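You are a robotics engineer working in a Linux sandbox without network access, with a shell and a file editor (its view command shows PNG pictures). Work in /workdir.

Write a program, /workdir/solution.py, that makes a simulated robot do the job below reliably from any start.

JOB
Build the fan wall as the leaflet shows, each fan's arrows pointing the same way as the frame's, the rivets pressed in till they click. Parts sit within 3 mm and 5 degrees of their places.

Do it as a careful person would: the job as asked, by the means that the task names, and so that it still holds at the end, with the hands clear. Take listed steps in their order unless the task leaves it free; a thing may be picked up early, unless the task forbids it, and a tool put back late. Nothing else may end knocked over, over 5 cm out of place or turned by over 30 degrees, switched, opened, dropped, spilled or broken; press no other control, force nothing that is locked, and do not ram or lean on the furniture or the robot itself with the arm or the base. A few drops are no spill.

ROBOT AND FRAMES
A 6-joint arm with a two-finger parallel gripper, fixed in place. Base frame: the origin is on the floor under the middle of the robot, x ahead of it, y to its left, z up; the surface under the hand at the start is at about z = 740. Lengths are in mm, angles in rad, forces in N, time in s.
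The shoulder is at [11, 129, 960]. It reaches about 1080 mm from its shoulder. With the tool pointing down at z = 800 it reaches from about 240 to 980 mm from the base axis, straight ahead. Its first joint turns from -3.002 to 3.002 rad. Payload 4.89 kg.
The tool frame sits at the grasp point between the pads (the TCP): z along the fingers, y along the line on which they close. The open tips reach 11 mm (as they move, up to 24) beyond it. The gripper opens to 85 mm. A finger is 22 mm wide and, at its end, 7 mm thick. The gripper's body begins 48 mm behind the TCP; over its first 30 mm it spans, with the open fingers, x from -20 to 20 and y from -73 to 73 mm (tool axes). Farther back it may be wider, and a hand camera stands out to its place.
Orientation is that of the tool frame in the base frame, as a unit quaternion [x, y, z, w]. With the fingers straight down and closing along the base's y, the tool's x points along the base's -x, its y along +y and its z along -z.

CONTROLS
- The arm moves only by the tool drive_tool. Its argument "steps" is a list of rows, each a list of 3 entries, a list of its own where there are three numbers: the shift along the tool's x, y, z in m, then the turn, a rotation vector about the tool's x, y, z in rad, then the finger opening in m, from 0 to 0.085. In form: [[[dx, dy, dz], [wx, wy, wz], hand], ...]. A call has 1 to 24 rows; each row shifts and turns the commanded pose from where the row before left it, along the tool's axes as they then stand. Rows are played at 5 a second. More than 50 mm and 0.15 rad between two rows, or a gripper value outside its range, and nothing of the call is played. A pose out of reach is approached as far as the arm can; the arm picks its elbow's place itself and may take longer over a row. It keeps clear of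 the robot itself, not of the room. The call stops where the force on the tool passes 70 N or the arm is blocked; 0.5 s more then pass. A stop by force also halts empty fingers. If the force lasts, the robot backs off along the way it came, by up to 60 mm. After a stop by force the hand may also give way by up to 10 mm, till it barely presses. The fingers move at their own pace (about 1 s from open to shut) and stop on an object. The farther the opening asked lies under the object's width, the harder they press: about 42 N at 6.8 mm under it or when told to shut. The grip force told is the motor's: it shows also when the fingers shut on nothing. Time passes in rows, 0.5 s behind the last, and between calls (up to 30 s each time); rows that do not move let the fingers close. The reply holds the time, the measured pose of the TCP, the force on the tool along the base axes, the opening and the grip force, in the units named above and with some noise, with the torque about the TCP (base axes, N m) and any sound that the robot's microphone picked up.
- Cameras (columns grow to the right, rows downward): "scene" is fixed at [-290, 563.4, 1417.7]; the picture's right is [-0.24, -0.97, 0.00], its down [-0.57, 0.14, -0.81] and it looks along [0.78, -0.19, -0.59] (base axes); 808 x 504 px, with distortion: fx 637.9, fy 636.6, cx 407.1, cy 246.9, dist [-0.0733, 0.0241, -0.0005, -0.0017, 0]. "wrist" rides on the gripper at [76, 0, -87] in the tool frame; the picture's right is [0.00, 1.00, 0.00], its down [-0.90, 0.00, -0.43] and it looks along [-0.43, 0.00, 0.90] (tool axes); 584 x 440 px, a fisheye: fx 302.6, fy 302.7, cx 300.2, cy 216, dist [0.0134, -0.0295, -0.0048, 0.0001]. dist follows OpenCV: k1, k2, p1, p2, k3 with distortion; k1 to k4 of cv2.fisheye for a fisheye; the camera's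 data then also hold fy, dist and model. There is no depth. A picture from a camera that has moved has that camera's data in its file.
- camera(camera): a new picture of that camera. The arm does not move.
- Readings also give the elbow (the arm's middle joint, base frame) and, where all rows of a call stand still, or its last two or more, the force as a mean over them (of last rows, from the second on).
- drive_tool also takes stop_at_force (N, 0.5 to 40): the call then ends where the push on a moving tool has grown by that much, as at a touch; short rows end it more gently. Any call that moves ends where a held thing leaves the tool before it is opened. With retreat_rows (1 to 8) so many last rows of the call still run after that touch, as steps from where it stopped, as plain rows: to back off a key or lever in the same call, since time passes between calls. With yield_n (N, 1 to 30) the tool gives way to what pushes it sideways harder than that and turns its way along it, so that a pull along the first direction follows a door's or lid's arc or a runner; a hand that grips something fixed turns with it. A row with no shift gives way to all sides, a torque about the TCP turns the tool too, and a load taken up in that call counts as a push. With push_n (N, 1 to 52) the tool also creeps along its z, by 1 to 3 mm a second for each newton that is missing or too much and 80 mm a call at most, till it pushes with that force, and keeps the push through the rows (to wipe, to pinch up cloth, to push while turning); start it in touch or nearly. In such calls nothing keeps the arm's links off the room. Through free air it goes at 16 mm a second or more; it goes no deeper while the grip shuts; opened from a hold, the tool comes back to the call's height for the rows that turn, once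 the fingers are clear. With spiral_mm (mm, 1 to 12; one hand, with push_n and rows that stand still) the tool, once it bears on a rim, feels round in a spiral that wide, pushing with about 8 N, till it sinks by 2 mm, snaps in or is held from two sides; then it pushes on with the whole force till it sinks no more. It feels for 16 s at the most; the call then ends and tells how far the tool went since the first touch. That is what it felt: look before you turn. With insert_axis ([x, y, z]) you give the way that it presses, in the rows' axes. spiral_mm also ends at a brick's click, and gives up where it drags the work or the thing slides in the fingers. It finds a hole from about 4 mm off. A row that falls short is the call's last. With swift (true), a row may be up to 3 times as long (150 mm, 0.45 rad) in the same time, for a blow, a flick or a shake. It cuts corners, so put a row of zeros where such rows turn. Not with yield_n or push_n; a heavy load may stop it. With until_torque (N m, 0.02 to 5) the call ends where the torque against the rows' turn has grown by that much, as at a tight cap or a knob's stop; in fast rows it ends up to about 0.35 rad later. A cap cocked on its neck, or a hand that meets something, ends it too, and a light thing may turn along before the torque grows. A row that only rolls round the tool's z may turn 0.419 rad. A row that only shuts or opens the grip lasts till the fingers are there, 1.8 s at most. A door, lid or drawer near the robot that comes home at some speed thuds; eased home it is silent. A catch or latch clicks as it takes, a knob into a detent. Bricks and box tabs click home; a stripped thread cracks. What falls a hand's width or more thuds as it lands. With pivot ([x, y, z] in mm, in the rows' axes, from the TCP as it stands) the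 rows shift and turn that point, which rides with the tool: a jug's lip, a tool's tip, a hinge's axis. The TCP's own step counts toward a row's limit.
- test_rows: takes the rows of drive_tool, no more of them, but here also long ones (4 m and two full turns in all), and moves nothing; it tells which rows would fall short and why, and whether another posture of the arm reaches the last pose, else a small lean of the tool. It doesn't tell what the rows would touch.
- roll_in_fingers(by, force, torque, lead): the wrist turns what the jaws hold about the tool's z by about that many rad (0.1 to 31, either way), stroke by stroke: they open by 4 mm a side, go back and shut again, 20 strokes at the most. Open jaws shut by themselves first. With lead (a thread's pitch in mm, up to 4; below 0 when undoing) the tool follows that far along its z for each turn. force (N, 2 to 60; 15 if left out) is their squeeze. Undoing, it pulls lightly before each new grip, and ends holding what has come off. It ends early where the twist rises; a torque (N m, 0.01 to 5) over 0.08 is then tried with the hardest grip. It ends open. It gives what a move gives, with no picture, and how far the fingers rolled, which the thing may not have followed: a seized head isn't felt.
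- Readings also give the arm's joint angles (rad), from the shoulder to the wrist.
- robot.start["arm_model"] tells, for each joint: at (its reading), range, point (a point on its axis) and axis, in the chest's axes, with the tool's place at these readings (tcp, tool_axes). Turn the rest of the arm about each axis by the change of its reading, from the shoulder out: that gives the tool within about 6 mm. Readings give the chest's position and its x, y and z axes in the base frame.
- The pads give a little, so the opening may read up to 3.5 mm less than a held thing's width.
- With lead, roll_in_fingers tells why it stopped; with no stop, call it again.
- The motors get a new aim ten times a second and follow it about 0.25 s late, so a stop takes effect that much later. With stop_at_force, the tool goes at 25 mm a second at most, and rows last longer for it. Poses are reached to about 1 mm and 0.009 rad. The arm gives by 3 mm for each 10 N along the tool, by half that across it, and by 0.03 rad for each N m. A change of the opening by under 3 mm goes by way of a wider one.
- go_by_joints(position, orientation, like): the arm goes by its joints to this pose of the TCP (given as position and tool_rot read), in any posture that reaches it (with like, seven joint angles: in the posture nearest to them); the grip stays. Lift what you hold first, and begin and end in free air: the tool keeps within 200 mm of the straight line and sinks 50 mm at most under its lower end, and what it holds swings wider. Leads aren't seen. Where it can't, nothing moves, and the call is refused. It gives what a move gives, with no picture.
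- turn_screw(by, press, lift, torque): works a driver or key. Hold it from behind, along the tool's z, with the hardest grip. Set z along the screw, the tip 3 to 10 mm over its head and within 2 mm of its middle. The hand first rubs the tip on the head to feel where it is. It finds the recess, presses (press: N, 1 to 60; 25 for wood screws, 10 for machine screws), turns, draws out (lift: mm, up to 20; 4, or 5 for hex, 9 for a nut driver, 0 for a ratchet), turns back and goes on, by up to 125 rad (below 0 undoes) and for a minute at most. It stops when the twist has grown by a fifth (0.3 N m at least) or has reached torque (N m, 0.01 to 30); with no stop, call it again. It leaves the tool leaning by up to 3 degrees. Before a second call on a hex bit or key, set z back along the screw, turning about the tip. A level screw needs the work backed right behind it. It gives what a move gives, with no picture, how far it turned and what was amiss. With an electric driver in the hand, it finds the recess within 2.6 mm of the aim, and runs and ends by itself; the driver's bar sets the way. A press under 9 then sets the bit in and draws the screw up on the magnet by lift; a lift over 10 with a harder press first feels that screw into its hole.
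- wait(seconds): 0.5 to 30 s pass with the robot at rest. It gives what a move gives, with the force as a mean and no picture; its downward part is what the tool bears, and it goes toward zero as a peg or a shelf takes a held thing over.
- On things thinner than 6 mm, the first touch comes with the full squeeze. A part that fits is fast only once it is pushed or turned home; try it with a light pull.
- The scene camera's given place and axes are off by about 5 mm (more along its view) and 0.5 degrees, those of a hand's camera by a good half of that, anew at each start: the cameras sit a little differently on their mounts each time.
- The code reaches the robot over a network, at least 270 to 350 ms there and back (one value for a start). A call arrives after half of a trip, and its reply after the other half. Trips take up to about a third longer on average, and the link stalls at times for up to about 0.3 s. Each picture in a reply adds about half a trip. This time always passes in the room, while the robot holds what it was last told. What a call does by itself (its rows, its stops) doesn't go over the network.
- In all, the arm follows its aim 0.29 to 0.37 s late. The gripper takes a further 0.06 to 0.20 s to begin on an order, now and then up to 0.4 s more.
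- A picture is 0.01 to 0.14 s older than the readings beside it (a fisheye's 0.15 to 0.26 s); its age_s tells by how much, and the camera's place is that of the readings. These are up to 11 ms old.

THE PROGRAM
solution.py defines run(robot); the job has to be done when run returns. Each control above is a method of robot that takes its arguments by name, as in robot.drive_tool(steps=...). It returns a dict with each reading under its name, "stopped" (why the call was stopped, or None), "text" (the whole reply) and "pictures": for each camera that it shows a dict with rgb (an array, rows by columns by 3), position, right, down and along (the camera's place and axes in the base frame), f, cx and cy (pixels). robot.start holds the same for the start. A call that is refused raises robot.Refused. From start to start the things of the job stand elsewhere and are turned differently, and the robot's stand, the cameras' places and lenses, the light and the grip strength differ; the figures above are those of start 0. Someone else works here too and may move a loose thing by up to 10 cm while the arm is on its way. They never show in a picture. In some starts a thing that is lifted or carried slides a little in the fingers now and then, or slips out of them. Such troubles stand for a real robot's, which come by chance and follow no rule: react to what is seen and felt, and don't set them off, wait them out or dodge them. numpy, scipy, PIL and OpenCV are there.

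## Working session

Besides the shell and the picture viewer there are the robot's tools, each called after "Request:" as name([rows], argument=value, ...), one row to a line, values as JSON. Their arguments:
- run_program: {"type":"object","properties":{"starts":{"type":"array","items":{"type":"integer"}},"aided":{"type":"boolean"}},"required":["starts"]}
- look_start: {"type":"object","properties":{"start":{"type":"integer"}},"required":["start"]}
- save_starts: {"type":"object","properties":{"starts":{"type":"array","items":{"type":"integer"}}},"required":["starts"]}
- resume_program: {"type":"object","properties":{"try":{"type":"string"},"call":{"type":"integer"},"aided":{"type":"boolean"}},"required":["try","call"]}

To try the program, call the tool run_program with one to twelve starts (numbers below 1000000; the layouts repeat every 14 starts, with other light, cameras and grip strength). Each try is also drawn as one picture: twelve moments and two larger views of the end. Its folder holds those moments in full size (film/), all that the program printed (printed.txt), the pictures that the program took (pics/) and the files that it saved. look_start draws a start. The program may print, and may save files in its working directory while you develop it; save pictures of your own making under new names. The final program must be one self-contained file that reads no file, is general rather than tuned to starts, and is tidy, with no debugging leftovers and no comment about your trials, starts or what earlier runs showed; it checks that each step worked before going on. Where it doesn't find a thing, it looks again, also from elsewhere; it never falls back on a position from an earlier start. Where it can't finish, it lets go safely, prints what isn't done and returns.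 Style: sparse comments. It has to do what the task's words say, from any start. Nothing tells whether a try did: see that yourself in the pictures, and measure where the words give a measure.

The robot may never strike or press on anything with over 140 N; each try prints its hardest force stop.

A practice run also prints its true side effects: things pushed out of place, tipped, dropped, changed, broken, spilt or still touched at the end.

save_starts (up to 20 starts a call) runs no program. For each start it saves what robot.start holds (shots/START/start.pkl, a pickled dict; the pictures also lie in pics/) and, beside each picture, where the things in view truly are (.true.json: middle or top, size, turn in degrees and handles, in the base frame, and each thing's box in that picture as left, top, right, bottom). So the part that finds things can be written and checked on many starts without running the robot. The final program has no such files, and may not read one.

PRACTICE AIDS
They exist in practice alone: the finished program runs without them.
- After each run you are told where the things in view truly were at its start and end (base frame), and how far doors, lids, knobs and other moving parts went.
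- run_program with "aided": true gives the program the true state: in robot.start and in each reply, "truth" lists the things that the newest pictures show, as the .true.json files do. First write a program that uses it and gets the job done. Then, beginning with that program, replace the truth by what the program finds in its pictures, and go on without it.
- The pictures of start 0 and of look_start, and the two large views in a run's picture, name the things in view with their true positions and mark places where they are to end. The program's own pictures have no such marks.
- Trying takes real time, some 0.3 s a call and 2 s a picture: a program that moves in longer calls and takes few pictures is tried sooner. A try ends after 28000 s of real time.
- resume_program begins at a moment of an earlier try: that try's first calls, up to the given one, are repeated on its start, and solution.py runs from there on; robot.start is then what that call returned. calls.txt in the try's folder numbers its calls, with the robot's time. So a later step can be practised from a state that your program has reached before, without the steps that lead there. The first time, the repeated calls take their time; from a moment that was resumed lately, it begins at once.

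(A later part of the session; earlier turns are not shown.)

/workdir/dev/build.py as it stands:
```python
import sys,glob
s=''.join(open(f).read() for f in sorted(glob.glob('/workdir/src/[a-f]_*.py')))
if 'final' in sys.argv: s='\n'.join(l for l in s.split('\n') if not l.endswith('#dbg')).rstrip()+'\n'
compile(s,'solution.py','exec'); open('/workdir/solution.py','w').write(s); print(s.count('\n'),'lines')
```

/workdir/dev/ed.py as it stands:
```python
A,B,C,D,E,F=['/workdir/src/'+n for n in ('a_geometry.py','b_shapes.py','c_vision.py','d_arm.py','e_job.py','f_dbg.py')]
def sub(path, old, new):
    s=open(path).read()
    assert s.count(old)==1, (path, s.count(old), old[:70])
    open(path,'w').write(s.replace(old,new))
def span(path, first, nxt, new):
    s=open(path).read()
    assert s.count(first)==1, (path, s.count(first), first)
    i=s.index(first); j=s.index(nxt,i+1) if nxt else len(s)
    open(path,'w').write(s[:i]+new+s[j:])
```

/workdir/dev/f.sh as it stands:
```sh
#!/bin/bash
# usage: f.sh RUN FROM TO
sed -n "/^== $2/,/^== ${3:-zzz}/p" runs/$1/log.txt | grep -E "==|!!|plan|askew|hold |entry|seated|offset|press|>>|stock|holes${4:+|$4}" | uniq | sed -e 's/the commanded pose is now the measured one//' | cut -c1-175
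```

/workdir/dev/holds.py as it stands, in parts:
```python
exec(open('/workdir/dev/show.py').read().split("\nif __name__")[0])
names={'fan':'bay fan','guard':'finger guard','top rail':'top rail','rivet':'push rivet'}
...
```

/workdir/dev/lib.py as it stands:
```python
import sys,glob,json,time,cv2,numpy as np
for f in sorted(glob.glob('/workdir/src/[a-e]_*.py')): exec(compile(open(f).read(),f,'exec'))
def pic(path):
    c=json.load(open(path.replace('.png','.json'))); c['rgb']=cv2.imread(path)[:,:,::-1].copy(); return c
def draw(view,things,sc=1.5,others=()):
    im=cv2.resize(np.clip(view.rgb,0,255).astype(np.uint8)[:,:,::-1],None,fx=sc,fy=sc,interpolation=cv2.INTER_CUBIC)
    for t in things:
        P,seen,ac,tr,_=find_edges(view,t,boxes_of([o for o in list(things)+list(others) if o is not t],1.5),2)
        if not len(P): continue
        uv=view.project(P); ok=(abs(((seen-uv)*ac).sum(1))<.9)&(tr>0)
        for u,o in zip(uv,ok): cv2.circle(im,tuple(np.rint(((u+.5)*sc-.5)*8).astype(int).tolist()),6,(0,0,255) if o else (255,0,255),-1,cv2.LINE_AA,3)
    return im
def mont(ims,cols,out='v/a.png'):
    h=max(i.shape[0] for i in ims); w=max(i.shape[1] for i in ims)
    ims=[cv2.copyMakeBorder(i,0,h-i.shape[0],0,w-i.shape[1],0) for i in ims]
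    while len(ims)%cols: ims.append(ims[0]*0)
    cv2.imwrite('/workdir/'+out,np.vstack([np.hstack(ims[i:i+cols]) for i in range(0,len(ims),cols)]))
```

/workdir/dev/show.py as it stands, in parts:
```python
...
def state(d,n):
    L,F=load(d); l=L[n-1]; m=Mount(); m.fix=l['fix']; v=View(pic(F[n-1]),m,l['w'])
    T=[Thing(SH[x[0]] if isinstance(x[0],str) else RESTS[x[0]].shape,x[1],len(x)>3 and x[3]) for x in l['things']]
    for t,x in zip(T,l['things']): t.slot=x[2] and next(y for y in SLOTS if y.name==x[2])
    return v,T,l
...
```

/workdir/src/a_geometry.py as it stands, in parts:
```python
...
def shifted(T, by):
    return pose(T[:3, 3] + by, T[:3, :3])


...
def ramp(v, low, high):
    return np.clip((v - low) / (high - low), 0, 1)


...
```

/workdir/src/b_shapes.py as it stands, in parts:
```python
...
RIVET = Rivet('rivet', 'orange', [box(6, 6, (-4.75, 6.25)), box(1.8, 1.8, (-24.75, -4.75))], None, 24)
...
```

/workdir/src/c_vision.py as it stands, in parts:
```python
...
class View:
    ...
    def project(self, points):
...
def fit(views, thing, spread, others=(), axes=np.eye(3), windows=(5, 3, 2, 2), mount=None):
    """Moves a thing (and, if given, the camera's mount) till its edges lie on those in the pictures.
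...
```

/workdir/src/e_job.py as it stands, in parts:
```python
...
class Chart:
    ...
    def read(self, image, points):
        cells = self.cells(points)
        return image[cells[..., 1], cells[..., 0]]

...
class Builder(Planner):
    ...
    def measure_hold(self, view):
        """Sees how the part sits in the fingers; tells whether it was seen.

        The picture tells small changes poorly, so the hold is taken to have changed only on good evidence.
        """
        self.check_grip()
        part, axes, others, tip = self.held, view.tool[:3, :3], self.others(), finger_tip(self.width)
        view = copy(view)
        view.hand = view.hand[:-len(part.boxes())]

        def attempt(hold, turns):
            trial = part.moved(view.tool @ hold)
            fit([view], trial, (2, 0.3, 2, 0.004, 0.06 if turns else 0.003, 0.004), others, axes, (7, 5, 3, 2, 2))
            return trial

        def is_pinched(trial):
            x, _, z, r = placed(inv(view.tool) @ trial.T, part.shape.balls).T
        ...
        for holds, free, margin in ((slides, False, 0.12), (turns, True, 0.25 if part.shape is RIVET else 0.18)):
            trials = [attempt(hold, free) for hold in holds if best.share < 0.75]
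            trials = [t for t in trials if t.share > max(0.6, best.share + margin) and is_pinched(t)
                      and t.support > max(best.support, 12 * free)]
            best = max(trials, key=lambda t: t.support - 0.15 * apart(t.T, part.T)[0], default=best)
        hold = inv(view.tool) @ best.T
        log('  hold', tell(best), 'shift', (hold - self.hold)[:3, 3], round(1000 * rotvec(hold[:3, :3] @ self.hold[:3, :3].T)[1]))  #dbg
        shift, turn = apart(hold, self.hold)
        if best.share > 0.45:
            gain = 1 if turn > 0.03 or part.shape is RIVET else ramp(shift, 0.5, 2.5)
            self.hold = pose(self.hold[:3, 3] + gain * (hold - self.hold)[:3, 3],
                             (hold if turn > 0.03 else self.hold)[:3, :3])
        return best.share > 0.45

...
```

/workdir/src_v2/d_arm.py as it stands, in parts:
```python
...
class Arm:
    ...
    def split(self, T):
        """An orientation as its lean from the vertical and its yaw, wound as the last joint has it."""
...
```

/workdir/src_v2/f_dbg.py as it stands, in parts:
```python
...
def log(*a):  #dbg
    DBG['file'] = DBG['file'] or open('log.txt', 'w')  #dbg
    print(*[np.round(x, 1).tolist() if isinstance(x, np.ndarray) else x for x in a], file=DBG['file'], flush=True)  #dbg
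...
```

Request:
run_program(starts=[2,3,4,6], aided=true)

```text
start 2: the program ran to its end; ended at 883 s after 496 calls; force stops 0; side effects: none; picture: runs/016_start2/film.png
truly, at the start (base frame, mm): fan frame middle [579.0, 482.0, 787.0], turned -43.0 degrees; bay fan middle [233.0, 778.0, 780.0], turned 106.0 degrees; finger guard middle [701.0, 235.0, 794.0], turned -53.0 degrees; bay fan middle [358.0, 623.0, 780.0], turned -102.0 degrees; finger guard middle [737.0, 262.0, 794.0], turned -53.0 degrees; bay fan middle [407.0, 717.0, 780.0], turned 146.0 degrees; finger guard middle [773.0, 290.0, 794.0], turned -53.0 degrees; top rail middle [407.0, 390.0, 758.0], turned -41.0 degrees; push rivet middle [628.0, 110.0, 748.0], turned -100.0 degrees; push rivet middle [851.0, 317.0, 748.0], turned -81.0 degrees; push rivet middle [571.0, 316.0, 748.0], turned -109.0 degrees; push rivet middle [791.0, 151.0, 748.0], turned 92.0 degrees
truly, at the end (base frame, mm): fan frame middle [579.0, 482.0, 787.0], turned -43.0 degrees; bay fan middle [587.0, 491.0, 784.0], turned -44.0 degrees; finger guard middle [640.0, 404.0, 792.0], turned -43.0 degrees; bay fan middle [516.0, 558.0, 784.0], turned -43.0 degrees; finger guard middle [498.0, 539.0, 792.0], turned -44.0 degrees; bay fan middle [659.0, 423.0, 784.0], turned -43.0 degrees; finger guard middle [569.0, 472.0, 792.0], turned -43.0 degrees; top rail middle [587.0, 490.0, 843.0], turned -43.0 degrees; push rivet middle [694.0, 390.0, 831.0], turned 142.0 degrees; push rivet middle [623.0, 457.0, 831.0], turned 164.0 degrees; push rivet middle [480.0, 592.0, 831.0], turned 138.0 degrees; push rivet middle [552.0, 524.0, 831.0], turned 133.0 degrees; guard rack middle [737.0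, 262.0, 749.0], turned -53.0 degrees; leaflet middle [712.0, 662.0, 873.0], turned -47.0 degrees; rivet holder middle [661.0, 166.0, 753.0], turned -45.0 degrees

start 3: the program ran to its end; ended at 1116 s after 612 calls; force stops 0; side effects: none; picture: runs/016_start3/film.png
truly, at the start (base frame, mm): fan frame middle [554.0, 512.0, 787.0], turned -45.0 degrees; bay fan middle [493.0, 855.0, 780.0], turned -15.0 degrees; finger guard middle [761.0, 291.0, 794.0], turned -32.0 degrees; bay fan middle [269.0, 595.0, 780.0], turned 39.0 degrees; finger guard middle [785.0, 330.0, 794.0], turned -32.0 degrees; bay fan middle [369.0, 737.0, 780.0], turned 136.0 degrees; finger guard middle [809.0, 368.0, 794.0], turned -32.0 degrees; top rail middle [430.0, 417.0, 758.0], turned 138.0 degrees; push rivet middle [956.0, 425.0, 748.0], turned 157.0 degrees; push rivet middle [829.0, 467.0, 748.0], turned -116.0 degrees; push rivet middle [804.0, 175.0, 748.0], turned -51.0 degrees; push rivet middle [572.0, 273.0, 748.0], turned 178.0 degrees; rivet holder middle [697.0, 202.0, 753.0], turned -45.0 degrees; guard rack middle [785.0, 330.0, 749.0], turned -32.0 degrees
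truly, at the end (base frame, mm): fan frame middle [554.0, 512.0, 787.0], turned -45.0 degrees; bay fan middle [633.0, 451.0, 784.0], turned -45.0 degrees; finger guard middle [475.0, 571.0, 792.0], turned -45.0 degrees; bay fan middle [493.0, 590.0, 784.0], turned -45.0 degrees; finger guard middle [614.0, 432.0, 792.0], turned -45.0 degrees; bay fan middle [563.0, 520.0, 784.0], turned -45.0 degrees; finger guard middle [544.0, 502.0, 792.0], turned -45.0 degrees; top rail middle [563.0, 521.0, 843.0], turned 135.0 degrees; push rivet middle [667.0, 417.0, 831.0], turned 147.0 degrees; push rivet middle [528.0, 555.0, 831.0], turned 117.0 degrees; push rivet middle [597.0, 486.0, 831.0], turned 134.0 degrees; push rivet middle [459.0, 624.0, 831.0], turned 131.0 degrees; guard rack middle [785.0, 329.0, 749.0], turned -32.0 degrees; rivet holder middle [697.0, 202.0, 753.0], turned -45.0 degrees; leaflet middle [810.0, 704.0, 873.0], turned -42.0 degrees
fan 2 stopped in row 13: the held thing left t
fan 3 stopped in row 9: the held thing left th

start 4: the program ran to its end; ended at 1081 s after 578 calls; force stops 0; side effects: none; picture: runs/016_start4/film.png
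truly, at the start (base frame, mm): fan frame middle [501.0, 522.0, 787.0], turned -28.0 degrees; bay fan middle [383.0, 750.0, 780.0], turned 132.0 degrees; finger guard middle [869.0, 278.0, 794.0], turned -21.0 degrees; bay fan middle [227.0, 622.0, 780.0], turned 156.0 degrees; finger guard middle [886.0, 320.0, 794.0], turned -21.0 degrees; bay fan middle [302.0, 706.0, 780.0], turned 68.0 degrees; finger guard middle [902.0, 362.0, 794.0], turned -21.0 degrees; top rail middle [410.0, 391.0, 758.0], turned -39.0 degrees; push rivet middle [922.0, 164.0, 748.0], turned 151.0 degrees; push rivet middle [767.0, 23.0, 748.0], turned 50.0 degrees; push rivet middle [653.0, 277.0, 748.0], turned 157.0 degrees; push rivet middle [621.0, 113.0, 748.0], turned 126.0 degrees
truly, at the end (base frame, mm): fan frame middle [501.0, 522.0, 787.0], turned -28.0 degrees; bay fan middle [506.0, 533.0, 784.0], turned -27.0 degrees; finger guard middle [407.0, 554.0, 792.0], turned -27.0 degrees; bay fan middle [593.0, 488.0, 784.0], turned -28.0 degrees; finger guard middle [494.0, 509.0, 792.0], turned -28.0 degrees; bay fan middle [419.0, 578.0, 784.0], turned -27.0 degrees; finger guard middle [580.0, 464.0, 792.0], turned -27.0 degrees; top rail middle [506.0, 533.0, 843.0], turned -27.0 degrees; push rivet middle [637.0, 465.0, 831.0], turned -164.0 degrees; push rivet middle [463.0, 555.0, 831.0], turned 134.0 degrees; push rivet middle [376.0, 600.0, 831.0], turned 149.0 degrees; push rivet middle [550.0, 510.0, 831.0], turned 164.0 degrees; leaflet middle [745.0, 673.0, 873.0], turned -40.0 degrees; guard rack middle [886.0, 320.0, 749.0], turned -21.0 degrees; rivet holder middle [697.0, 131.0, 753.0], turned -45.0 degrees
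rivet 3 the rivet is not where it was
rivet 4 the rivet is not where it was
rivet 4 the rivet is not where it was

start 6: the program ran to its end; ended at 824 s after 484 calls; force stops 0; side effects: none; picture: runs/016_start6/film.png
truly, at the start (base frame, mm): fan frame middle [546.0, 499.0, 787.0], turned 135.0 degrees; bay fan middle [255.0, 509.0, 780.0], turned 74.0 degrees; finger guard middle [701.0, 243.0, 794.0], turned -51.0 degrees; bay fan middle [296.0, 676.0, 780.0], turned 120.0 degrees; finger guard middle [736.0, 271.0, 794.0], turned -51.0 degrees; bay fan middle [349.0, 814.0, 780.0], turned -52.0 degrees; finger guard middle [771.0, 299.0, 794.0], turned -51.0 degrees; top rail middle [452.0, 364.0, 758.0], turned -52.0 degrees; push rivet middle [604.0, 122.0, 748.0], turned -176.0 degrees; push rivet middle [915.0, 287.0, 748.0], turned -125.0 degrees; push rivet middle [874.0, 263.0, 748.0], turned 10.0 degrees; push rivet middle [560.0, 187.0, 748.0], turned 46.0 degrees
truly, at the end (base frame, mm): fan frame middle [546.0, 499.0, 787.0], turned 135.0 degrees; bay fan middle [537.0, 491.0, 784.0], turned 135.0 degrees; finger guard middle [486.0, 579.0, 792.0], turned -45.0 degrees; bay fan middle [607.0, 422.0, 784.0], turned 135.0 degrees; finger guard middle [557.0, 509.0, 792.0], turned -45.0 degrees; bay fan middle [468.0, 560.0, 784.0], turned 135.0 degrees; finger guard middle [625.0, 440.0, 792.0], turned -45.0 degrees; top rail middle [538.0, 491.0, 843.0], turned -45.0 degrees; push rivet middle [503.0, 525.0, 831.0], turned 120.0 degrees; push rivet middle [572.0, 456.0, 831.0], turned 152.0 degrees; push rivet middle [642.0, 387.0, 831.0], turned 121.0 degrees; push rivet middle [433.0, 595.0, 831.0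], turned 130.0 degrees; leaflet middle [707.0, 708.0, 873.0], turned -53.0 degrees
```

```bash
cd /workdir; rm -rf src_v3; cp -r src src_v3; for r in 016_start2 016_start3 016_start4 016_start6; do echo $r; grep -E "entry|!!|press" runs/$r/log.txt | cut -c1-80 | sed -e 's/ short 0 doubt 0.0//' | tr '\n' ';' | sed 's/  */ /g'; echo; done; dev/f.sh 016_start4 "rivet 3" zzz confirm | head -70
```

```text
016_start2
 entry (0, 0) left -0.5; entry (0, 0) left -0.2 short 0 doubt 0.1; entry (0, 0) left -0.1 short 0 doubt 0.1; entry (0, 0) left -0.4 short 0 doubt 0.1; entry (0, 0) left -1.0 short 0 doubt 6.2; entry (0, 0) left -0.2 short 0 doubt 0.1; entry (0, 0) left 1.1 short 0 doubt 0.4; entry (0, 0) left 0.5; press 8 left -0.5 True; entry (0, 0) left 10.9 short 0 doubt 0.4; entry (-1.4, 0) left -0.5 short 0 doubt 0.4; press 8 left -0.7 True; entry (0, 0) left 8.2 short 0 doubt 1.7; entry (-1.4, 0) left 6.0 short 0 doubt 1.7; entry (1.4, 0) left 0.1 short 0 doubt 1.7; press 8 left -0.7 True; entry (0, 0) left 0.2 short 0 doubt 0.7; press 8 left -0.6 True;
016_start3
 entry (0, 0) left -0.1 short 0 doubt 0.1;!! stopped in row 13: the held thing left the tool; the commanded pose is now th; entry (0, 0) left 0.0 short 0 doubt 0.1;!! stopped in row 9: the held thing left the tool; the commanded pose is now the; entry (0, 0) left -0.3; entry (0, 0) left 0.1 short 0 doubt 0.1; entry (0, 0) left -0.2 short 0 doubt 0.2; entry (0, 0) left -0.2 short 0 doubt 0.3; entry (0, 0) left 0.1; entry (0, 0) left -0.3; press 8 left -0.7 True; entry (0, 0) left 0.2; press 8 left -0.6 True; entry (0, 0) left 11.6; entry (-1.4, 0) left 11.6; entry (1.4, 0) left 11.4; entry (0, 0) left 11.5; entry (-1.4, 0) left 11.6; entry (1.4, 0) left 11.6; entry (-2.8, 0) left 11.6; entry (2.8, 0) left 11.3;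 entry (-4.2, 0) left 11.5; entry (4.2, 0) left 11.5; entry (-5.6, 0) left 11.6; entry (5.6, 0) left 11.7; entry (0, 0) left -0.6 short 0 doubt 0.6; press 8 left -0.7 True; entry (0, 0) left -0.5; press 8 left -0.6 True;
016_start4
 entry (0, 0) left 0.5 short 0 doubt 0.1; entry (0, 0) left -0.5 short 0 doubt 4.2; entry (0, 0) left 0.2 short 0 doubt 0.3; entry (0, 0) left -1.0 short 0 doubt 1.6; entry (0, 0) left -1.1 short 0 doubt 1.3; entry (0, 0) left 0.4; entry (0, 0) left 0.5; entry (0, 0) left -0.5; press 8 left -0.7 True; entry (0, 0) left 0.2; press 8 left -0.8 True;!! the rivet is not where it was; entry (0, 0) left -0.4; press 8 left -0.6 True;!! the rivet is not where it was;!! the rivet is not where it was; entry (0, 0) left -0.3; press 8 left -0.7 True;
016_start6
 entry (0, 0) left 0.0; entry (0, 0) left -0.2; entry (0, 0) left -0.2; entry (0, 0) left -0.3 short 0 doubt 0.4; entry (0, 0) left -0.3 short 0 doubt 0.4; entry (0, 0) left 0.3 short 0 doubt 0.3; entry (0, 0) left -0.2; entry (0, 0) left -0.4; press 8 left -0.8 True; entry (0, 0) left -0.2; press 8 left -0.7 True; entry (0, 0) left 1.0; press 8 left -0.7 True; entry (0, 0) left -0.4; press 8 left -0.7 True;
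== rivet 3
  confirm frame(0) q0.96 [500.2, 522.0, 786.4] truth[-0.0, -0.0, 0.7] tilt 0 moved 0.5 
  holes top rail(0) q0.93 [505.7, 532.9, 842.4] truth[-0.5, 0.1, 0.7] tilt 0 off [0.1, 0.2, 0.0]
  plan rivet(180) q0.58 [628.4, 117.0, 755.5] truth[-8.3, -4.0, -7.4] tilt 90 w 17 cost 6.0 z [0.1, 0.7, -0.7] [568.4, 267.0, 751.8]
  confirm rivet(180) q0.40 [628.0, 117.8, 755.5] truth[-7.8, -4.8, -7.5] tilt 90 moved 0.9 
!! the rivet is not where it was
  confirm frame(0) q1.00 [499.7, 522.2, 786.4] truth[0.6, -0.1, 0.7] tilt 0 moved 0.6 
  confirm holder(0) q0.97 [695.9, 131.1, 752.9] truth[0.4, -0.1, 0.1] tilt 0 moved 0.3 
  stock rivet(90) q0.83 [619.9, 113.5, 748.5] truth[0.3, -0.5, -0.4] tilt 90
== rivet 3
  confirm frame(0) q0.98 [500.2, 522.0, 786.4] truth[0.0, 0.1, 0.7] tilt 0 moved 0.6 
  holes top rail(0) q0.92 [505.8, 532.8, 842.4] truth[-0.6, 0.2, 0.7] tilt 0 off [-0.0, -0.1, 0.0]
  plan rivet(90) q0.83 [619.9, 113.5, 748.5] truth[0.4, -0.5, -0.4] tilt 90 w 17 cost 0.0 z [-0.5, -0.3, -0.8] None
  confirm rivet(90) q0.92 [619.8, 111.9, 748.5] truth[0.5, 1.2, -0.4] tilt 90 moved 1.5 
  confirm rivet(90) q0.92 [619.7, 111.8, 748.5] truth[0.5, 1.2, -0.4] tilt 90 moved 0.0 
  confirm rivet(90) q0.96 [619.8, 112.2, 748.5] truth[0.4, 0.8, -0.4] tilt 90 moved 0.4 
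  confirm rivet(90) q0.87 [619.8, 112.2, 748.5] truth[0.4, 0.9, -0.4] tilt 90 moved 0.1 
== rivet 3
  hold rivet(0) q0.82 [549.2, 510.5, 873.9] truth[0.1, -0.4, 0.1] tilt 0 shift [-0.0, -0.5, 0.1] 0
  offset 0.0 top rail(0) q0.70 [505.5, 534.0, 842.5] truth[-0.3, -0.9, 0.5] tilt 0 52.28828867925618 off [-0.3, 1.1, 0.1]
  entry (0, 0) left -0.4 short 0 doubt 0.0
== rivet 3
   >> ['heard: snap']
  press 8 left -0.6 True
== rivet 4
  confirm frame(0) q0.89 [500.3, 522.0, 786.4] truth[-0.0, 0.1, 0.7] tilt 0 moved 0.1 
  holes top rail(0) q0.80 [505.3, 533.1, 842.4] truth[-0.0, -0.0, 0.7] tilt 0 off [0.6, 0.1, -0.0]
  plan rivet(180) q0.38 [922.4, 172.5, 755.5] truth[-1.2, -8.4, -7.5] tilt 90 w 17 cost 6.0 z [0.4, -0.6, -0.7] [892.4, 142.5, 751.8]
  confirm rivet(180) q0.21 [922.7, 173.2, 755.5] truth[-1.5, -9.2, -7.4] tilt 90 moved 0.8 
!! the rivet is not where it was
  confirm frame(0) q1.00 [500.6, 520.8, 786.4] truth[-0.4, 1.3, 0.7] tilt 0 moved 1.3 
  confirm rack(0) q0.90 [885.0, 320.1, 749.5] truth[0.1, 0.0, -0.4] tilt 0 moved 0.7 
  askew rivet(90) q0.86 [921.5, 164.5, 748.5] truth[-0.3, -0.4, -0.4] tilt 90
  stock rivet(90) q0.86 [921.5, 164.5, 748.5] truth[-0.3, -0.4, -0.4] tilt 90
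== rivet 4
  confirm frame(0) q0.93 [500.2, 522.3, 786.4] truth[0.0, -0.1, 0.7] tilt 0 moved 1.5 
  holes top rail(0) q0.78 [505.2, 533.2, 842.4] truth[0.0, -0.1, 0.7] tilt 0 off [-0.1, 0.1, -0.0]
  plan rivet(90) q0.86 [921.5, 164.5, 748.5] truth[-0.3, -0.4, -0.4] tilt 90 w 17 cost 2.0 z [0.0, -0.0, -1.0] [896.1, 142.5, 748.5]
  confirm rivet(90) q0.92 [921.3, 164.0, 748.5] truth[-0.1, 0.1, -0.4] tilt 90 moved 0.5 
  confirm rivet(90) q0.92 [921.3, 164.0, 748.5] truth[-0.1, 0.1, -0.4] tilt 90 moved 0.0 
  confirm rivet(90) q0.98 [921.4, 164.1, 748.5] truth[-0.2, 0.0, -0.4] tilt 90 moved 0.1 
  confirm rivet(90) q0.92 [921.4, 164.1, 748.5] truth[-0.2, 0.0, -0.4] tilt 90 moved 0.0 
== rivet 4
  confirm frame(0) q0.91 [500.2, 522.2, 786.4] truth[0.0, -0.1, 0.7] tilt 0 moved 0.1 
  holes top rail(0) q0.78 [505.1, 533.2, 842.4] truth[0.1, -0.2, 0.7] tilt 0 off [0.1, -0.0, -0.0]
  plan rivet(90) q0.86 [896.3, 133.2, 748.5] truth[5.9, -0.1, -0.5] tilt 90 w 17 cost 0.0 z [0.0, -0.6, -0.8] None
  confirm rivet(90) q0.31 [900.0, 132.5, 748.5] truth[2.2, 0.6, -0.5] tilt 90 moved 3.8 
!! the rivet is not where it was
  confirm frame(0) q1.00 [501.1, 521.3, 786.4] truth[-0.9, 0.8, 0.7] tilt 0 moved 1.3 
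  confirm rack(0) q0.80 [884.9, 320.3, 749.5] truth[0.3, -0.2, -0.5] tilt 0 moved 0.2 
  stock rivet(90) q0.91 [902.2, 133.3, 748.5] truth[0.0, -0.2, -0.5] tilt 90
== rivet 4
  confirm frame(0) q0.87 [500.0, 522.3, 786.4] truth[0.2, -0.2, 0.7] tilt 0 moved 1.5 
  holes top rail(0) q0.79 [504.9, 533.2, 842.4] truth[0.3, -0.1, 0.6] tilt 0 off [-0.0, 0.1, -0.0]
  plan rivet(90) q0.91 [902.2, 133.3, 748.5] truth[0.0, -0.2, -0.5] tilt 90 w 17 cost 1.0 z [-0.0, -0.5, -0.9] None
  confirm rivet(90) q0.92 [903.1, 132.6, 748.5] truth[-0.8, 0.5, -0.5] tilt 90 moved 0.9 
  confirm rivet(90) q0.92 [903.1, 132.6, 748.5] truth[-0.8, 0.5, -0.5] tilt 90 moved 0.0 
  confirm rivet(90) q0.90 [903.0, 132.7, 748.5] truth[-0.8, 0.4, -0.4] tilt 90 moved 0.1 
  confirm rivet(90) q0.93 [903.0, 132.7, 748.5] truth[-0.8, 0.4, -0.4] tilt 90 moved 0.0 
== rivet 4
  hold rivet(0) q0.80 [635.8, 464.6, 874.2] truth[0.4, 0.5, -0.1] tilt 1 shift [-0.2, -0.2, -0.2] 0
  offset 0.0 top rail(0) q0.82 [505.2, 533.9, 842.7] truth[-0.0, -0.8, 0.4] tilt 0 54.92405875190873 off [0.3, 0.7, 0.3]
  entry (0, 0) left -0.3 short 0 doubt 0.0
== rivet 4
   >> ['heard: snap']
  press 8 left -0.7 True
```

View /workdir/runs/016_start3/film.png

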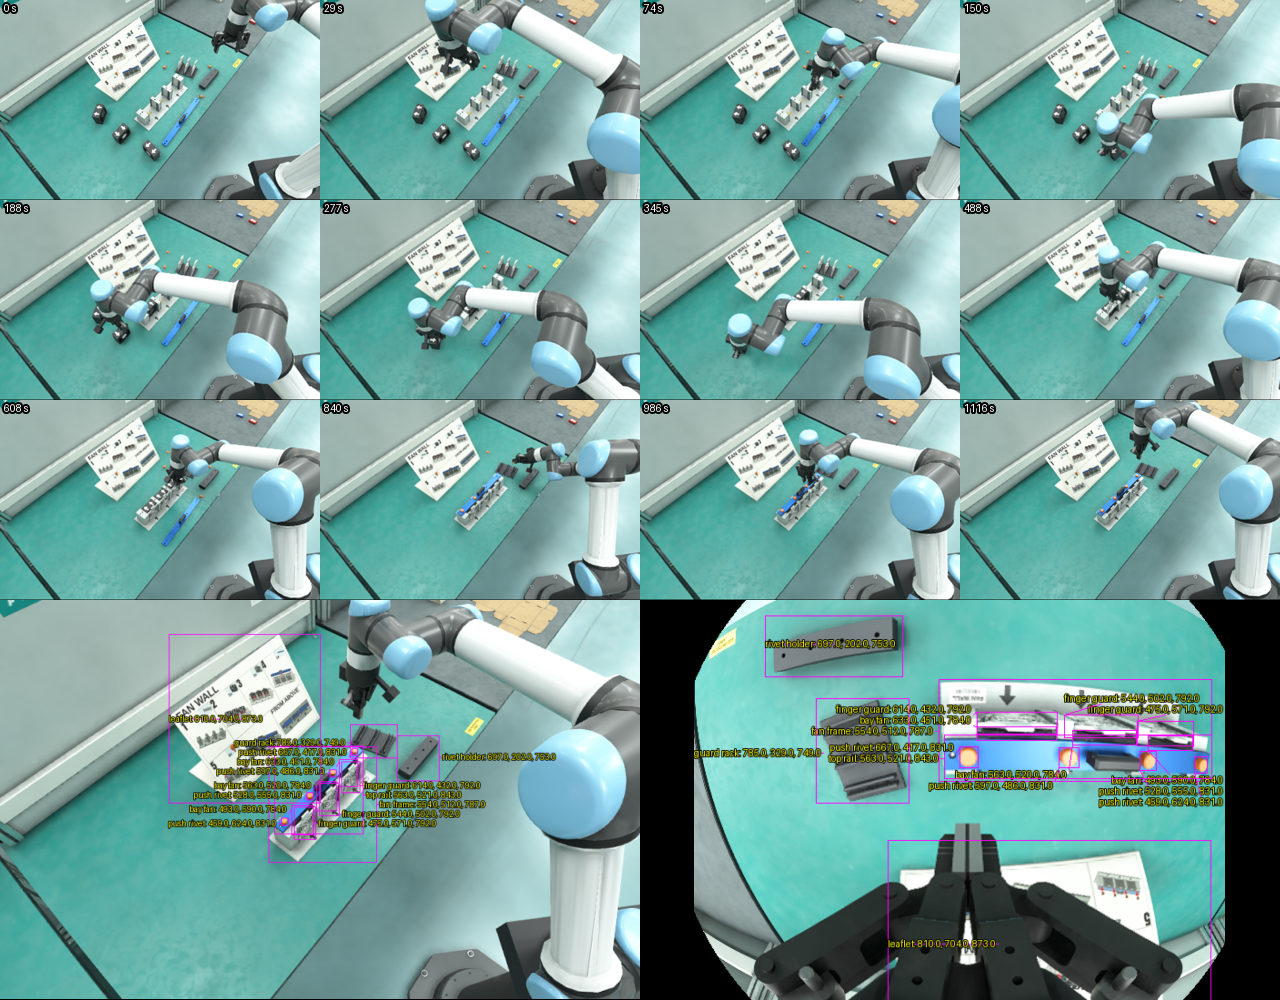

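```bash
cd /workdir; dev/f.sh 016_start3 "rivet 3" "rivet 4" "look|grasp" | head -60; dev/f.sh 016_start2 "rivet 2" "rivet 4" "look|grasp" | grep -E "hold|entry"; cat dev/show.py; grep -h "stock rivet" runs/016_*/log.txt | cut -c1-100
```

```text
== rivet 3
  look 61 t 808.7 w 0.0
  holes top rail(0) q0.95 [564.0, 520.3, 842.9] truth[-0.2, 0.2, 0.1] tilt 0 off [-0.8, -0.0, 0.0]
  plan rivet(90) q0.87 [804.6, 175.5, 748.5] truth[0.2, -0.0, -0.5] tilt 90 w 17 cost 0.0 z [0.4, 0.4, -0.8] None
  look 62 t 820.3 w 32.0
  look 63 t 823.7 w 32.0
  grasp 17.0 17
== rivet 3
  look 64 t 845.5 w 17.0
  hold rivet(0) q0.28 [597.9, 485.4, 873.8] truth[2.9, 1.1, 0.2] tilt 7 shift [1.2, -0.1, -0.3] 0
  offset 0.0 top rail(0) q0.73 [564.0, 520.6, 843.0] truth[-0.2, -0.1, 0.0] tilt 0 61.28234093596518 off [-0.1, 0.3, 0.1]
  entry (0, 0) left 11.6 short 0 doubt 0.0
  entry (-1.4, 0) left 11.6 short 0 doubt 0.0
  entry (1.4, 0) left 11.4 short 0 doubt 0.0
  look 65 t 882.0 w 16.8
  hold rivet(0) q0.42 [598.6, 485.6, 872.8] truth[1.2, 0.9, 0.2] tilt 7 shift [0.7, -0.6, 0.2] 0
  offset 0.0 top rail(0) q0.78 [563.3, 520.4, 843.1] truth[0.5, 0.1, -0.1] tilt 0 74.28345776658998 off [-0.8, 0.1, 0.3]
  entry (0, 0) left 11.5 short 0 doubt 0.0
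  entry (-1.4, 0) left 11.6 short 0 doubt 0.0
  entry (1.4, 0) left 11.6 short 0 doubt 0.0
  entry (-2.8, 0) left 11.6 short 0 doubt 0.0
  entry (2.8, 0) left 11.3 short 0 doubt 0.0
  entry (-4.2, 0) left 11.5 short 0 doubt 0.0
  entry (4.2, 0) left 11.5 short 0 doubt 0.0
  entry (-5.6, 0) left 11.6 short 0 doubt 0.0
  entry (5.6, 0) left 11.7 short 0 doubt 0.0
  look 66 t 962.5 w 16.8
  hold rivet(0) q0.51 [598.5, 485.4, 868.1] truth[1.3, 1.1, -0.1] tilt 5 shift [0.7, -1.0, 0.0] 0
  offset 0.0 top rail(0) q0.71 [564.4, 520.9, 842.9] truth[-0.6, -0.4, 0.1] tilt 0 48.27218521379206 off [0.3, 0.6, -0.0]
  entry (0, 0) left -0.6 short 0 doubt 0.6
== rivet 3
   >> ['heard: snap']
  press 8 left -0.7 True
== rivet 4
  hold rivet(0) q0.56 [550.4, 527.4, 875.0] truth[1.3, 0.7, 0.0] tilt 7 shift [0.2, 0.6, 0.5] 0
  entry (0, 0) left 10.9 short 0 doubt 0.4
  entry (-1.4, 0) left -0.5 short 0 doubt 0.4
  hold rivet(0) q0.95 [622.3, 457.8, 872.0] truth[-0.5, 0.3, 2.1] tilt 5 shift [-0.8, -0.1, 1.8] 0
  entry (0, 0) left 8.2 short 0 doubt 1.7
  entry (-1.4, 0) left 6.0 short 0 doubt 1.7
  entry (1.4, 0) left 0.1 short 0 doubt 1.7
exec(open('/workdir/dev/lib.py').read())
import pickle
SH={s.name:s for s in (FRAME,FAN,GUARD,RAIL,RIVET,RACK,HOLDER,LEAFLET)}
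def load(d):
    L=[]; f=open(d+'/looks.pkl','rb')
    while True:
        try: L.append(pickle.load(f))
        except EOFError: break
    F=[p for p in sorted(glob.glob(d+'/pics/*wrist.png'),key=lambda p:int(p.split('/')[-1].split('_')[0])) if '/000_' not in p]
    return L,F
def state(d,n):
    L,F=load(d); l=L[n-1]; m=Mount(); m.fix=l['fix']; v=View(pic(F[n-1]),m,l['w'])
    T=[Thing(SH[x[0]] if isinstance(x[0],str) else RESTS[x[0]].shape,x[1],len(x)>3 and x[3]) for x in l['things']]
    for t,x in zip(T,l['things']): t.slot=x[2] and next(y for y in SLOTS if y.name==x[2])
    return v,T,l
if __name__=='__main__':
    sc=float(sys.argv[1]); ims=[]; d=None; raw=False
    for a in sys.argv[2:]:
        if a=='raw': raw=True; continue
        if not a.isdigit(): d=glob.glob('runs/'+a)[0]; continue
        v,T,l=state(d,int(a)); im=draw(v,[] if raw else T,sc); cv2.putText(im,d[5:]+' '+a,(5,15),0,.5,(0,255,255),1); ims.append(im)
    mont(ims,min(len(ims),int(3.3/sc)))
  stock rivet(90) q0.82 [628.2, 112.5, 748.5] truth[-0.3, -1.3, -0.5] tilt 90
  stock rivet(90) q0.74 [571.7, 316.5, 748.5] truth[-0.9, 0.7, -0.5] tilt 90
  stock rivet(90) q0.81 [790.3, 152.7, 748.5] truth[0.6, -0.6, -0.5] tilt 90
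  stock rivet(90) q0.76 [851.8, 319.3, 748.5] truth[-0.9, -1.2, -0.5] tilt 90
  stock rivet(90) q0.91 [956.0, 425.5, 748.5] truth[0.9, -0.1, -0.4] tilt 90
  stock rivet(90) q0.87 [804.6, 175.5, 748.5] truth[0.2, -0.1, -0.4] tilt 90
  stock rivet(90) q0.81 [571.9, 272.5, 748.5] truth[1.0, 0.9, -0.4] tilt 90
  stock rivet(90) q0.70 [830.0, 465.7, 748.5] truth[-0.2, 1.8, -0.4] tilt 90
  stock rivet(90) q0.85 [651.5, 277.3, 748.5] truth[0.8, -0.2, -0.4] tilt 90
  stock rivet(90) q0.68 [767.2, 24.2, 748.5] truth[-0.9, -1.1, -0.4] tilt 90
  stock rivet(180) q0.58 [628.4, 117.0, 755.5] truth[-8.2, -3.8, -7.4] tilt 90
  stock rivet(180) q0.38 [922.4, 172.5, 755.5] truth[-1.1, -8.3, -7.4] tilt 90
  stock rivet(90) q0.83 [619.9, 113.5, 748.5] truth[0.3, -0.5, -0.4] tilt 90
  stock rivet(90) q0.86 [921.5, 164.5, 748.5] truth[-0.3, -0.4, -0.4] tilt 90
  stock rivet(90) q0.91 [902.2, 133.3, 748.5] truth[0.0, -0.2, -0.5] tilt 90
  stock rivet(90) q0.76 [605.4, 121.3, 748.5] truth[-1.2, 1.4, -0.5] tilt 90
  stock rivet(90) q0.75 [873.3, 264.1, 748.5] truth[0.9, -0.5, -0.5] tilt 90
  stock rivet(90) q0.70 [560.7, 187.8, 748.5] truth[-0.4, -0.1, -0.5] tilt 90
  stock rivet(90) q0.75 [915.3, 286.6, 748.5] truth[-0.0, 1.1, -0.5] tilt 90
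```

```bash
cd /workdir; cat > dev/zoom.py <<'EOF'
import sys
args=sys.argv[1:]; sys.argv=['x']
exec(open('/workdir/dev/show.py').read().split("if __name__")[0])
ims=[]
for a in args:
    if not a.isdigit(): d=glob.glob('runs/'+a)[0]; continue
    v,T,l=state(d,int(a)); t=T[l['held']]; sc=5
    uv=v.project(t.T[:3,3][None])[0]; r=45 if t.shape is RIVET else 150
    for th in ([],[t]):
        im=draw(v,th,sc); x,y=(uv*sc).astype(int); im=im[max(0,y-r*sc):y+r*sc,max(0,x-r*sc):x+r*sc]; im=cv2.resize(im,(400,400),interpolation=cv2.INTER_AREA); cv2.putText(im,d[5:]+' '+a,(5,15),0,.5,(0,255,255),1); ims.append(im)
mont(ims,4)
EOF
python dev/zoom.py 016_start3 64 65 66 60 ; sed -n '/look 63 t/,/look 64/p' runs/016_start3/log.txt | cut -c1-190
```

```text
  look 63 t 823.7 w 32.0
  confirm rivet(90) q0.92 [805.0, 176.1, 748.5] truth[-0.2, -0.6, -0.5] tilt 90 moved 0.4 
  confirm rivet(90) q0.92 [805.1, 176.1, 748.5] truth[-0.2, -0.6, -0.5] tilt 90 moved 0.1 
    2  at [782.4, 158.1, 779.7] err [0.4, 0.5, -0.8] [1.3, 0.8, 3.0] F [-0.4, -1.4, 0.0] M [2.0, -2.0, -2.0] w 32.0
    4 {'stop_at_force': 7} at [788.9, 162.8, 770.3] err [0.5, 0.5, 0.1] [0.7, 0.6, 4.7] F [0.4, 0.3, -0.6] M [-1.0, -3.0, -1.0] w 32.0
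    2  at [789.6, 163.6, 768.0] err [0.4, 0.6, 0.4] [0.7, 0.6, 4.7] F [0.6, 0.4, -0.5] M [0.0, 0.0, 4.0] w 32.0
  grasp 17.0 17
    5 {'stop_at_force': 25} at [789.6, 163.0, 787.7] err [0.4, -0.0, 0.1] [-0.5, 0.1, 2.4] F [-0.4, 0.6, 0.1] M [0.0, -2.0, -3.0] w 17.0
== rivet 3
  carry 33 heights [46, 46, 45, 37, 32, 32, 32, 33, 35, 35, 34, 32, 32, 32, 32, 32, 33, 33, 33, 33, 46, 46, 46, 46, 71, 96, 121, 121, 121, 127, 124, 140, 138] to [588.5, 469.1, 894.1]
    24  at [794.9, 273.5, 817.2] err [-0.5, -0.3, -0.2] [-3.9, -1.1, -4.2] F [0.4, -0.7, 0.7] M [-5.0, 1.0, -2.0] w 17.0
    11  at [588.7, 469.4, 921.6] err [0.3, 0.3, 0.4] [-0.6, -1.5, 3.6] F [-0.4, 0.1, -0.3] M [0.0, 5.0, -1.0] w 17.0
    2  at [588.9, 469.2, 894.4] err [0.4, 0.1, 0.3] [-0.2, -0.1, 1.1] F [0.5, 0.7, -0.9] M [1.0, -3.0, 0.0] w 17.0
  look 64 t 845.5 w 17.0
```

View /workdir/v/a.png

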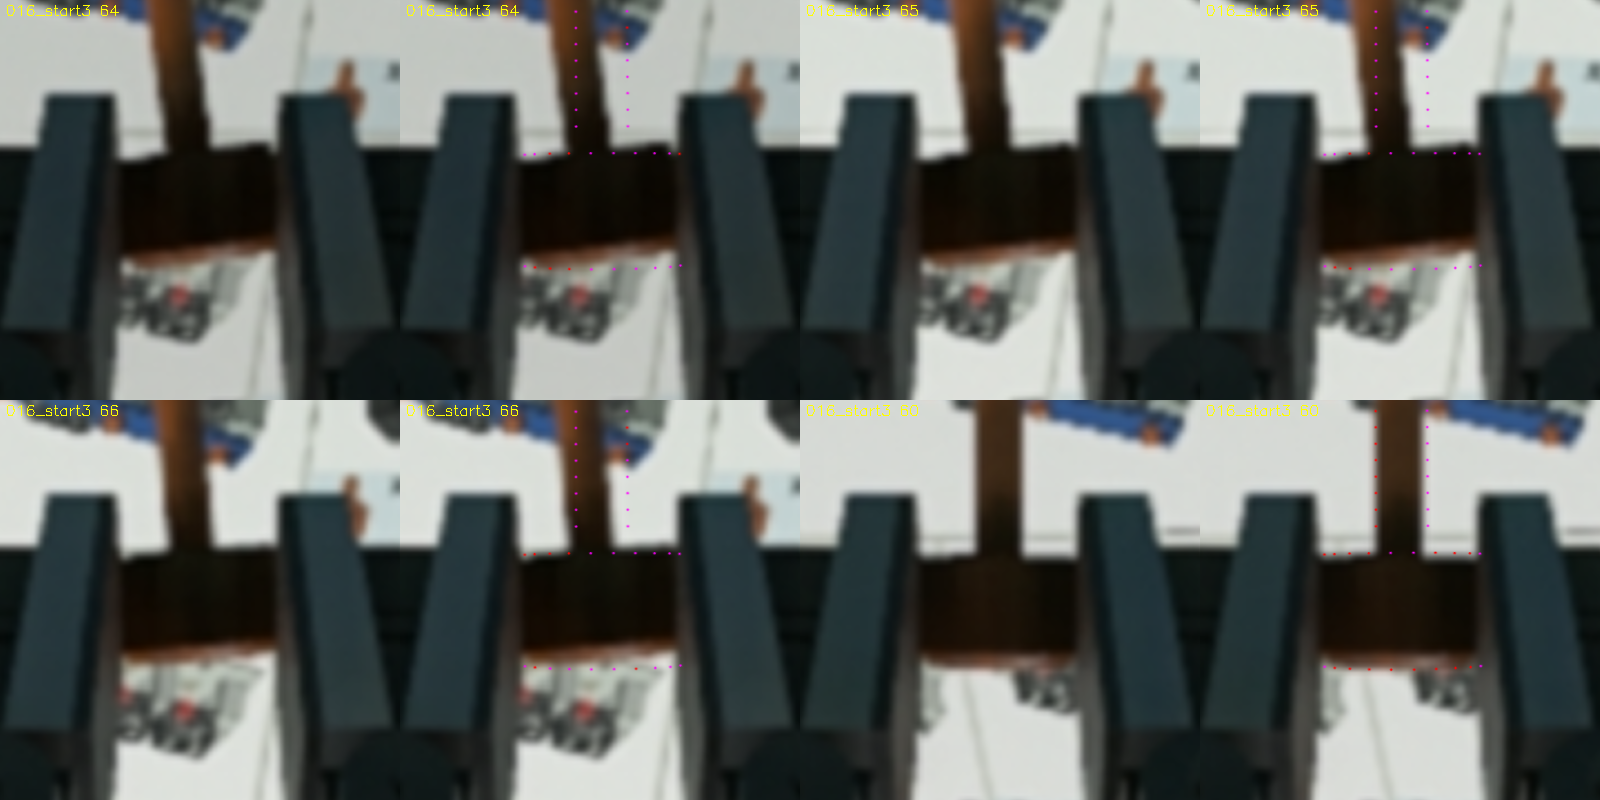

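```bash
cd /workdir; cat dev/holds.py; python dev/holds.py '016_*' > /tmp/h0.txt; cat > /tmp/e5.py <<'EOF'
exec(open('/workdir/dev/ed.py').read())
sub(E,'''            fit([view], trial, (2, 0.3, 2, 0.004, 0.06 if turns else 0.003, 0.004), others, axes, (7, 5, 3, 2, 2))
''','''            fit([view], trial, (2, 0.3, 2, cant, 0.06 if turns else 0.003, cant), others, axes, (7, 5, 3, 2, 2))
''')
sub(E,'''        view = copy(view)
''','''        view, cant = copy(view), 0.05 if part.shape is RIVET else 0.004
''')
EOF
python /tmp/e5.py; python dev/holds.py '016_*' > /tmp/h1.txt; paste <(grep rivet /tmp/h0.txt | cut -c1-110) <(grep rivet /tmp/h1.txt | cut -c20-120)
```

```text
exec(open('/workdir/dev/show.py').read().split("\nif __name__")[0])
names={'fan':'bay fan','guard':'finger guard','top rail':'top rail','rivet':'push rivet'}
def log(*a): pass
def tell(t): return ''
class H(Builder):
    def __init__(s): pass
    def check_grip(s): pass
for d in sorted(sum((glob.glob('runs/'+a) for a in sys.argv[1:]),[])):
    L,F=load(d)
    for l in L:
        if l['held'] is None: continue
        v,T,_=state(d,l['n']); p=T[l['held']]; ax=v.tool[:3,:3]
        b=H(); b.things=T; b.held=p; b.hold=b.first_hold=h0=inv(v.tool)@p.T; b.width=l['w']; v.hand+=p.boxes(1.5)
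        t=p.moved(p.T); w=copy(v); w.hand=w.hand[:-len(p.boxes())]; fit([w],t,(2,.3,2,.004,.003,.004),b.others(),ax,(7,5,3,2,2))
        ok=b.measure_hold(v)
        c=apply(v.tool@b.hold,(0,0,{'rivet':-9.25,'guard':8.5,'top rail':18}.get(p.shape.name,0)))
        u=min([u for u in l['truth'] if u['name']==names[p.shape.name]] or [None],key=lambda u:u and norm(c-u['centre']))
        print(d[5:],l['n'],p.shape.name,'first %.2f n %d'%(t.share,t.support),ok,np.round((b.hold-h0)[:3,3],1),round(1000*rotvec(b.hold[:3,:3]@h0[:3,:3].T)[1]),'| left',u and np.round((u['centre']-c)@ax,1),u and u['tilt'],'%.1f'%np.degrees(np.arccos(min(1,(v.tool@b.hold)[2,2]))))
016_start2 44 rivet first 0.75 n 13 True [-0.2 -0.  -0.3] 0 | left [ 0.6 -1.  -0.4] 0 0.1	 first 0.75 n 13 True [-0.2 -0.  -0.3] 0 | left [ 0.6 -1.  -0.5] 0 0.1
016_start2 48 rivet first 0.56 n 2 True [0.2 0.6 0.5] 0 | left [-0.6 -1.1  1. ] 7 0.3	 first 0.56 n 2 True [-0.6 -0.   2.9] 0 | left [ 0.2 -1.1 -1.4] 7 3.9
016_start2 52 rivet first 0.95 n 19 True [-0.8 -0.1  1.8] 0 | left [ 1.2  0.1 -1.9] 5 0.2	 first 0.95 n 19 True [-0.8 -0.1  1.8] 0 | left [ 1.1  0.6 -1.8] 5 2.7
016_start2 56 rivet first 0.91 n 17 True [-0.3  0.   0.9] 0 | left [ 0.7  0.4 -1.6] 0 0.1	 first 0.91 n 17 True [-0.4  0.   0.9] 0 | left [ 0.8  0.4 -1.6] 0 0.1
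016_start3 56 rivet first 0.85 n 18 True [-0.3 -0.3 -0.2] 0 | left [ 0.2 -0.3 -1. ] 0 0.1	 first 0.85 n 18 True [-0.3 -0.3 -0.2] 0 | left [ 0.2 -0.3 -1. ] 0 0.1
016_start3 60 rivet first 0.81 n 16 True [ 0.2 -0.3 -0.4] 0 | left [ 0.9  0.3 -0.2] 0 0.2	 first 0.81 n 16 True [ 0.2 -0.3 -0.4] 0 | left [ 0.9  0.4 -0.3] 0 0.2
016_start3 64 rivet first 0.28 n -11 False [0. 0. 0.] 0 | left [ 0.2 -1.6  0.9] 7 0.1	 first 0.28 n -11 True [ 0.  -0.6  0.7] 0 | left [0.2 0.2 0.2] 7 7.6
016_start3 65 rivet first 0.42 n -4 False [0. 0. 0.] 0 | left [ 0.2 -0.8  0.5] 7 0.2	 first 0.42 n -4 True [ 0.1 -0.6  0.7] 0 | left [ 0.2  0.8 -0.1] 7 6.8
016_start3 66 rivet first 0.51 n 0 True [ 0.7 -1.   0. ] 0 | left [-0.4 -0.2  0.7] 5 0.3	 first 0.51 n 0 True [ 0.4 -0.6  0.5] 0 | left [0.  0.2 0.3] 5 4.7
016_start3 73 rivet first 0.84 n 17 True [-0.  -0.5 -1. ] 0 | left [ 0.1  0.3 -0.4] 1 0.3	 first 0.84 n 17 True [-0.1 -0.2 -0.9] 0 | left [ 0.1  0.1 -0.6] 1 0.3
016_start4 44 rivet first 0.88 n 18 True [-0.1 -0.1  0. ] 0 | left [-0.6 -1.2 -0. ] 1 0.4	 first 0.88 n 18 True [-0.1 -0.3  0.1] 0 | left [-0.6 -1.  -0.1] 1 0.4
016_start4 48 rivet first 0.78 n 15 True [-0.6 -0.5  0.4] 0 | left [-0.2 -0.7 -0.7] 1 0.3	 first 0.78 n 15 True [-0.6 -0.3  0.4] 0 | left [-0.2 -0.8 -0.7] 1 0.3
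016_start4 58 rivet first 0.82 n 17 True [-0.  -0.5  0.1] 0 | left [ 0.1 -0.9 -0.3] 0 0.1	 first 0.82 n 17 True [-0.1 -0.4  0.2] 0 | left [ 0.2 -1.  -0.4] 0 0.1
016_start4 77 rivet first 0.80 n 14 True [-0.2 -0.2 -0.2] 0 | left [-0.3 -0.9  0.9] 1 0.4	 first 0.80 n 14 True [-0.2 -0.2 -0.2] 0 | left [-0.3 -0.9  0.9] 1 0.4
016_start6 44 rivet first 0.81 n 16 True [-0.5 -0.1  0.2] 0 | left [ 0.1 -0.1 -1. ] 0 0.2	 first 0.81 n 16 True [-0.5 -0.1  0.2] 0 | left [ 0.1 -0.1 -0.9] 0 0.2
016_start6 48 rivet first 0.85 n 18 True [ 0.2 -0.1 -1. ] 0 | left [-0.  -0.3 -0.4] 0 0.2	 first 0.85 n 18 True [ 0.2 -0.1 -1. ] 0 | left [-0.  -0.3 -0.4] 0 0.2
016_start6 52 rivet first 0.70 n 10 True [ 0.3 -0.1 -0.8] 0 | left [-0.4 -1.   0.4] 0 0.2	 first 0.70 n 10 True [ 0.3 -0.1 -0.8] 0 | left [-0.4 -1.   0.4] 0 0.2
016_start6 56 rivet first 0.79 n 15 True [ 0.2 -0.2 -0.9] 0 | left [-0.9 -0.1  0.2] 0 0.2	 first 0.79 n 15 True [ 0.2 -0.1 -0.8] 0 | left [-0.9 -0.2  0.1] 0 0.2
```

```bash
cd /workdir; cat > /tmp/e6.py <<'EOF'
exec(open('/workdir/dev/ed.py').read())
span(E,"        if best.share > 0.45:\n            gain","        return best.share > 0.45",'''        if best.share > 0.45:
            sure = turn > 0.03 or part.shape is RIVET
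            self.hold = hold if sure else shifted(self.hold, ramp(shift, 0.5, 2.5) * (hold - self.hold)[:3, 3])
''')
EOF
python /tmp/e6.py; python dev/build.py; cat > dev/s.sh <<'EOF'
#!/bin/bash
# short story of runs: s.sh '017_*'
for r in runs/$1; do echo "# $r"; grep -E "^==|entry|!!|press" $r/log.txt | uniq | sed -e 's/ short 0 doubt.*//' -e 's/  entry (0, 0) left /e/' -e 's/  entry //' -e 's/ left /:/' -e 's/stopped in row \([0-9]*\): the held thing left.*/SLIP\1/' -e 's/  press 8/p/' -e 's/ True//' -e 's/== \(.\)[a-z]* /|\1/' | cut -c1-60 | tr '\n' ' ' | sed -e 's/\(|[a-z][0-9]\) \1/\1/g'; echo; done
EOF
chmod +x dev/s.sh; dev/s.sh '016_start2'
```

```text
1838 lines
# runs/016_start2
|f1 e-0.5 |f1 |f2 e-0.2 |f2 |f3 e-0.1 |f3 |g1 e-0.4 |g1 |g2 e-1.0 |g2 |g3 e-0.2 |g3 |ttop rail e1.1 |ttop rail |r1 e0.5 |r1 p:-0.5 |r2 e10.9 (-1.4, 0):-0.5 |r2 p:-0.7 |r3 e8.2 (-1.4, 0):6.0 (1.4, 0):0.1 |r3 p:-0.7 |r4 e0.2 |r4 p:-0.6 
```

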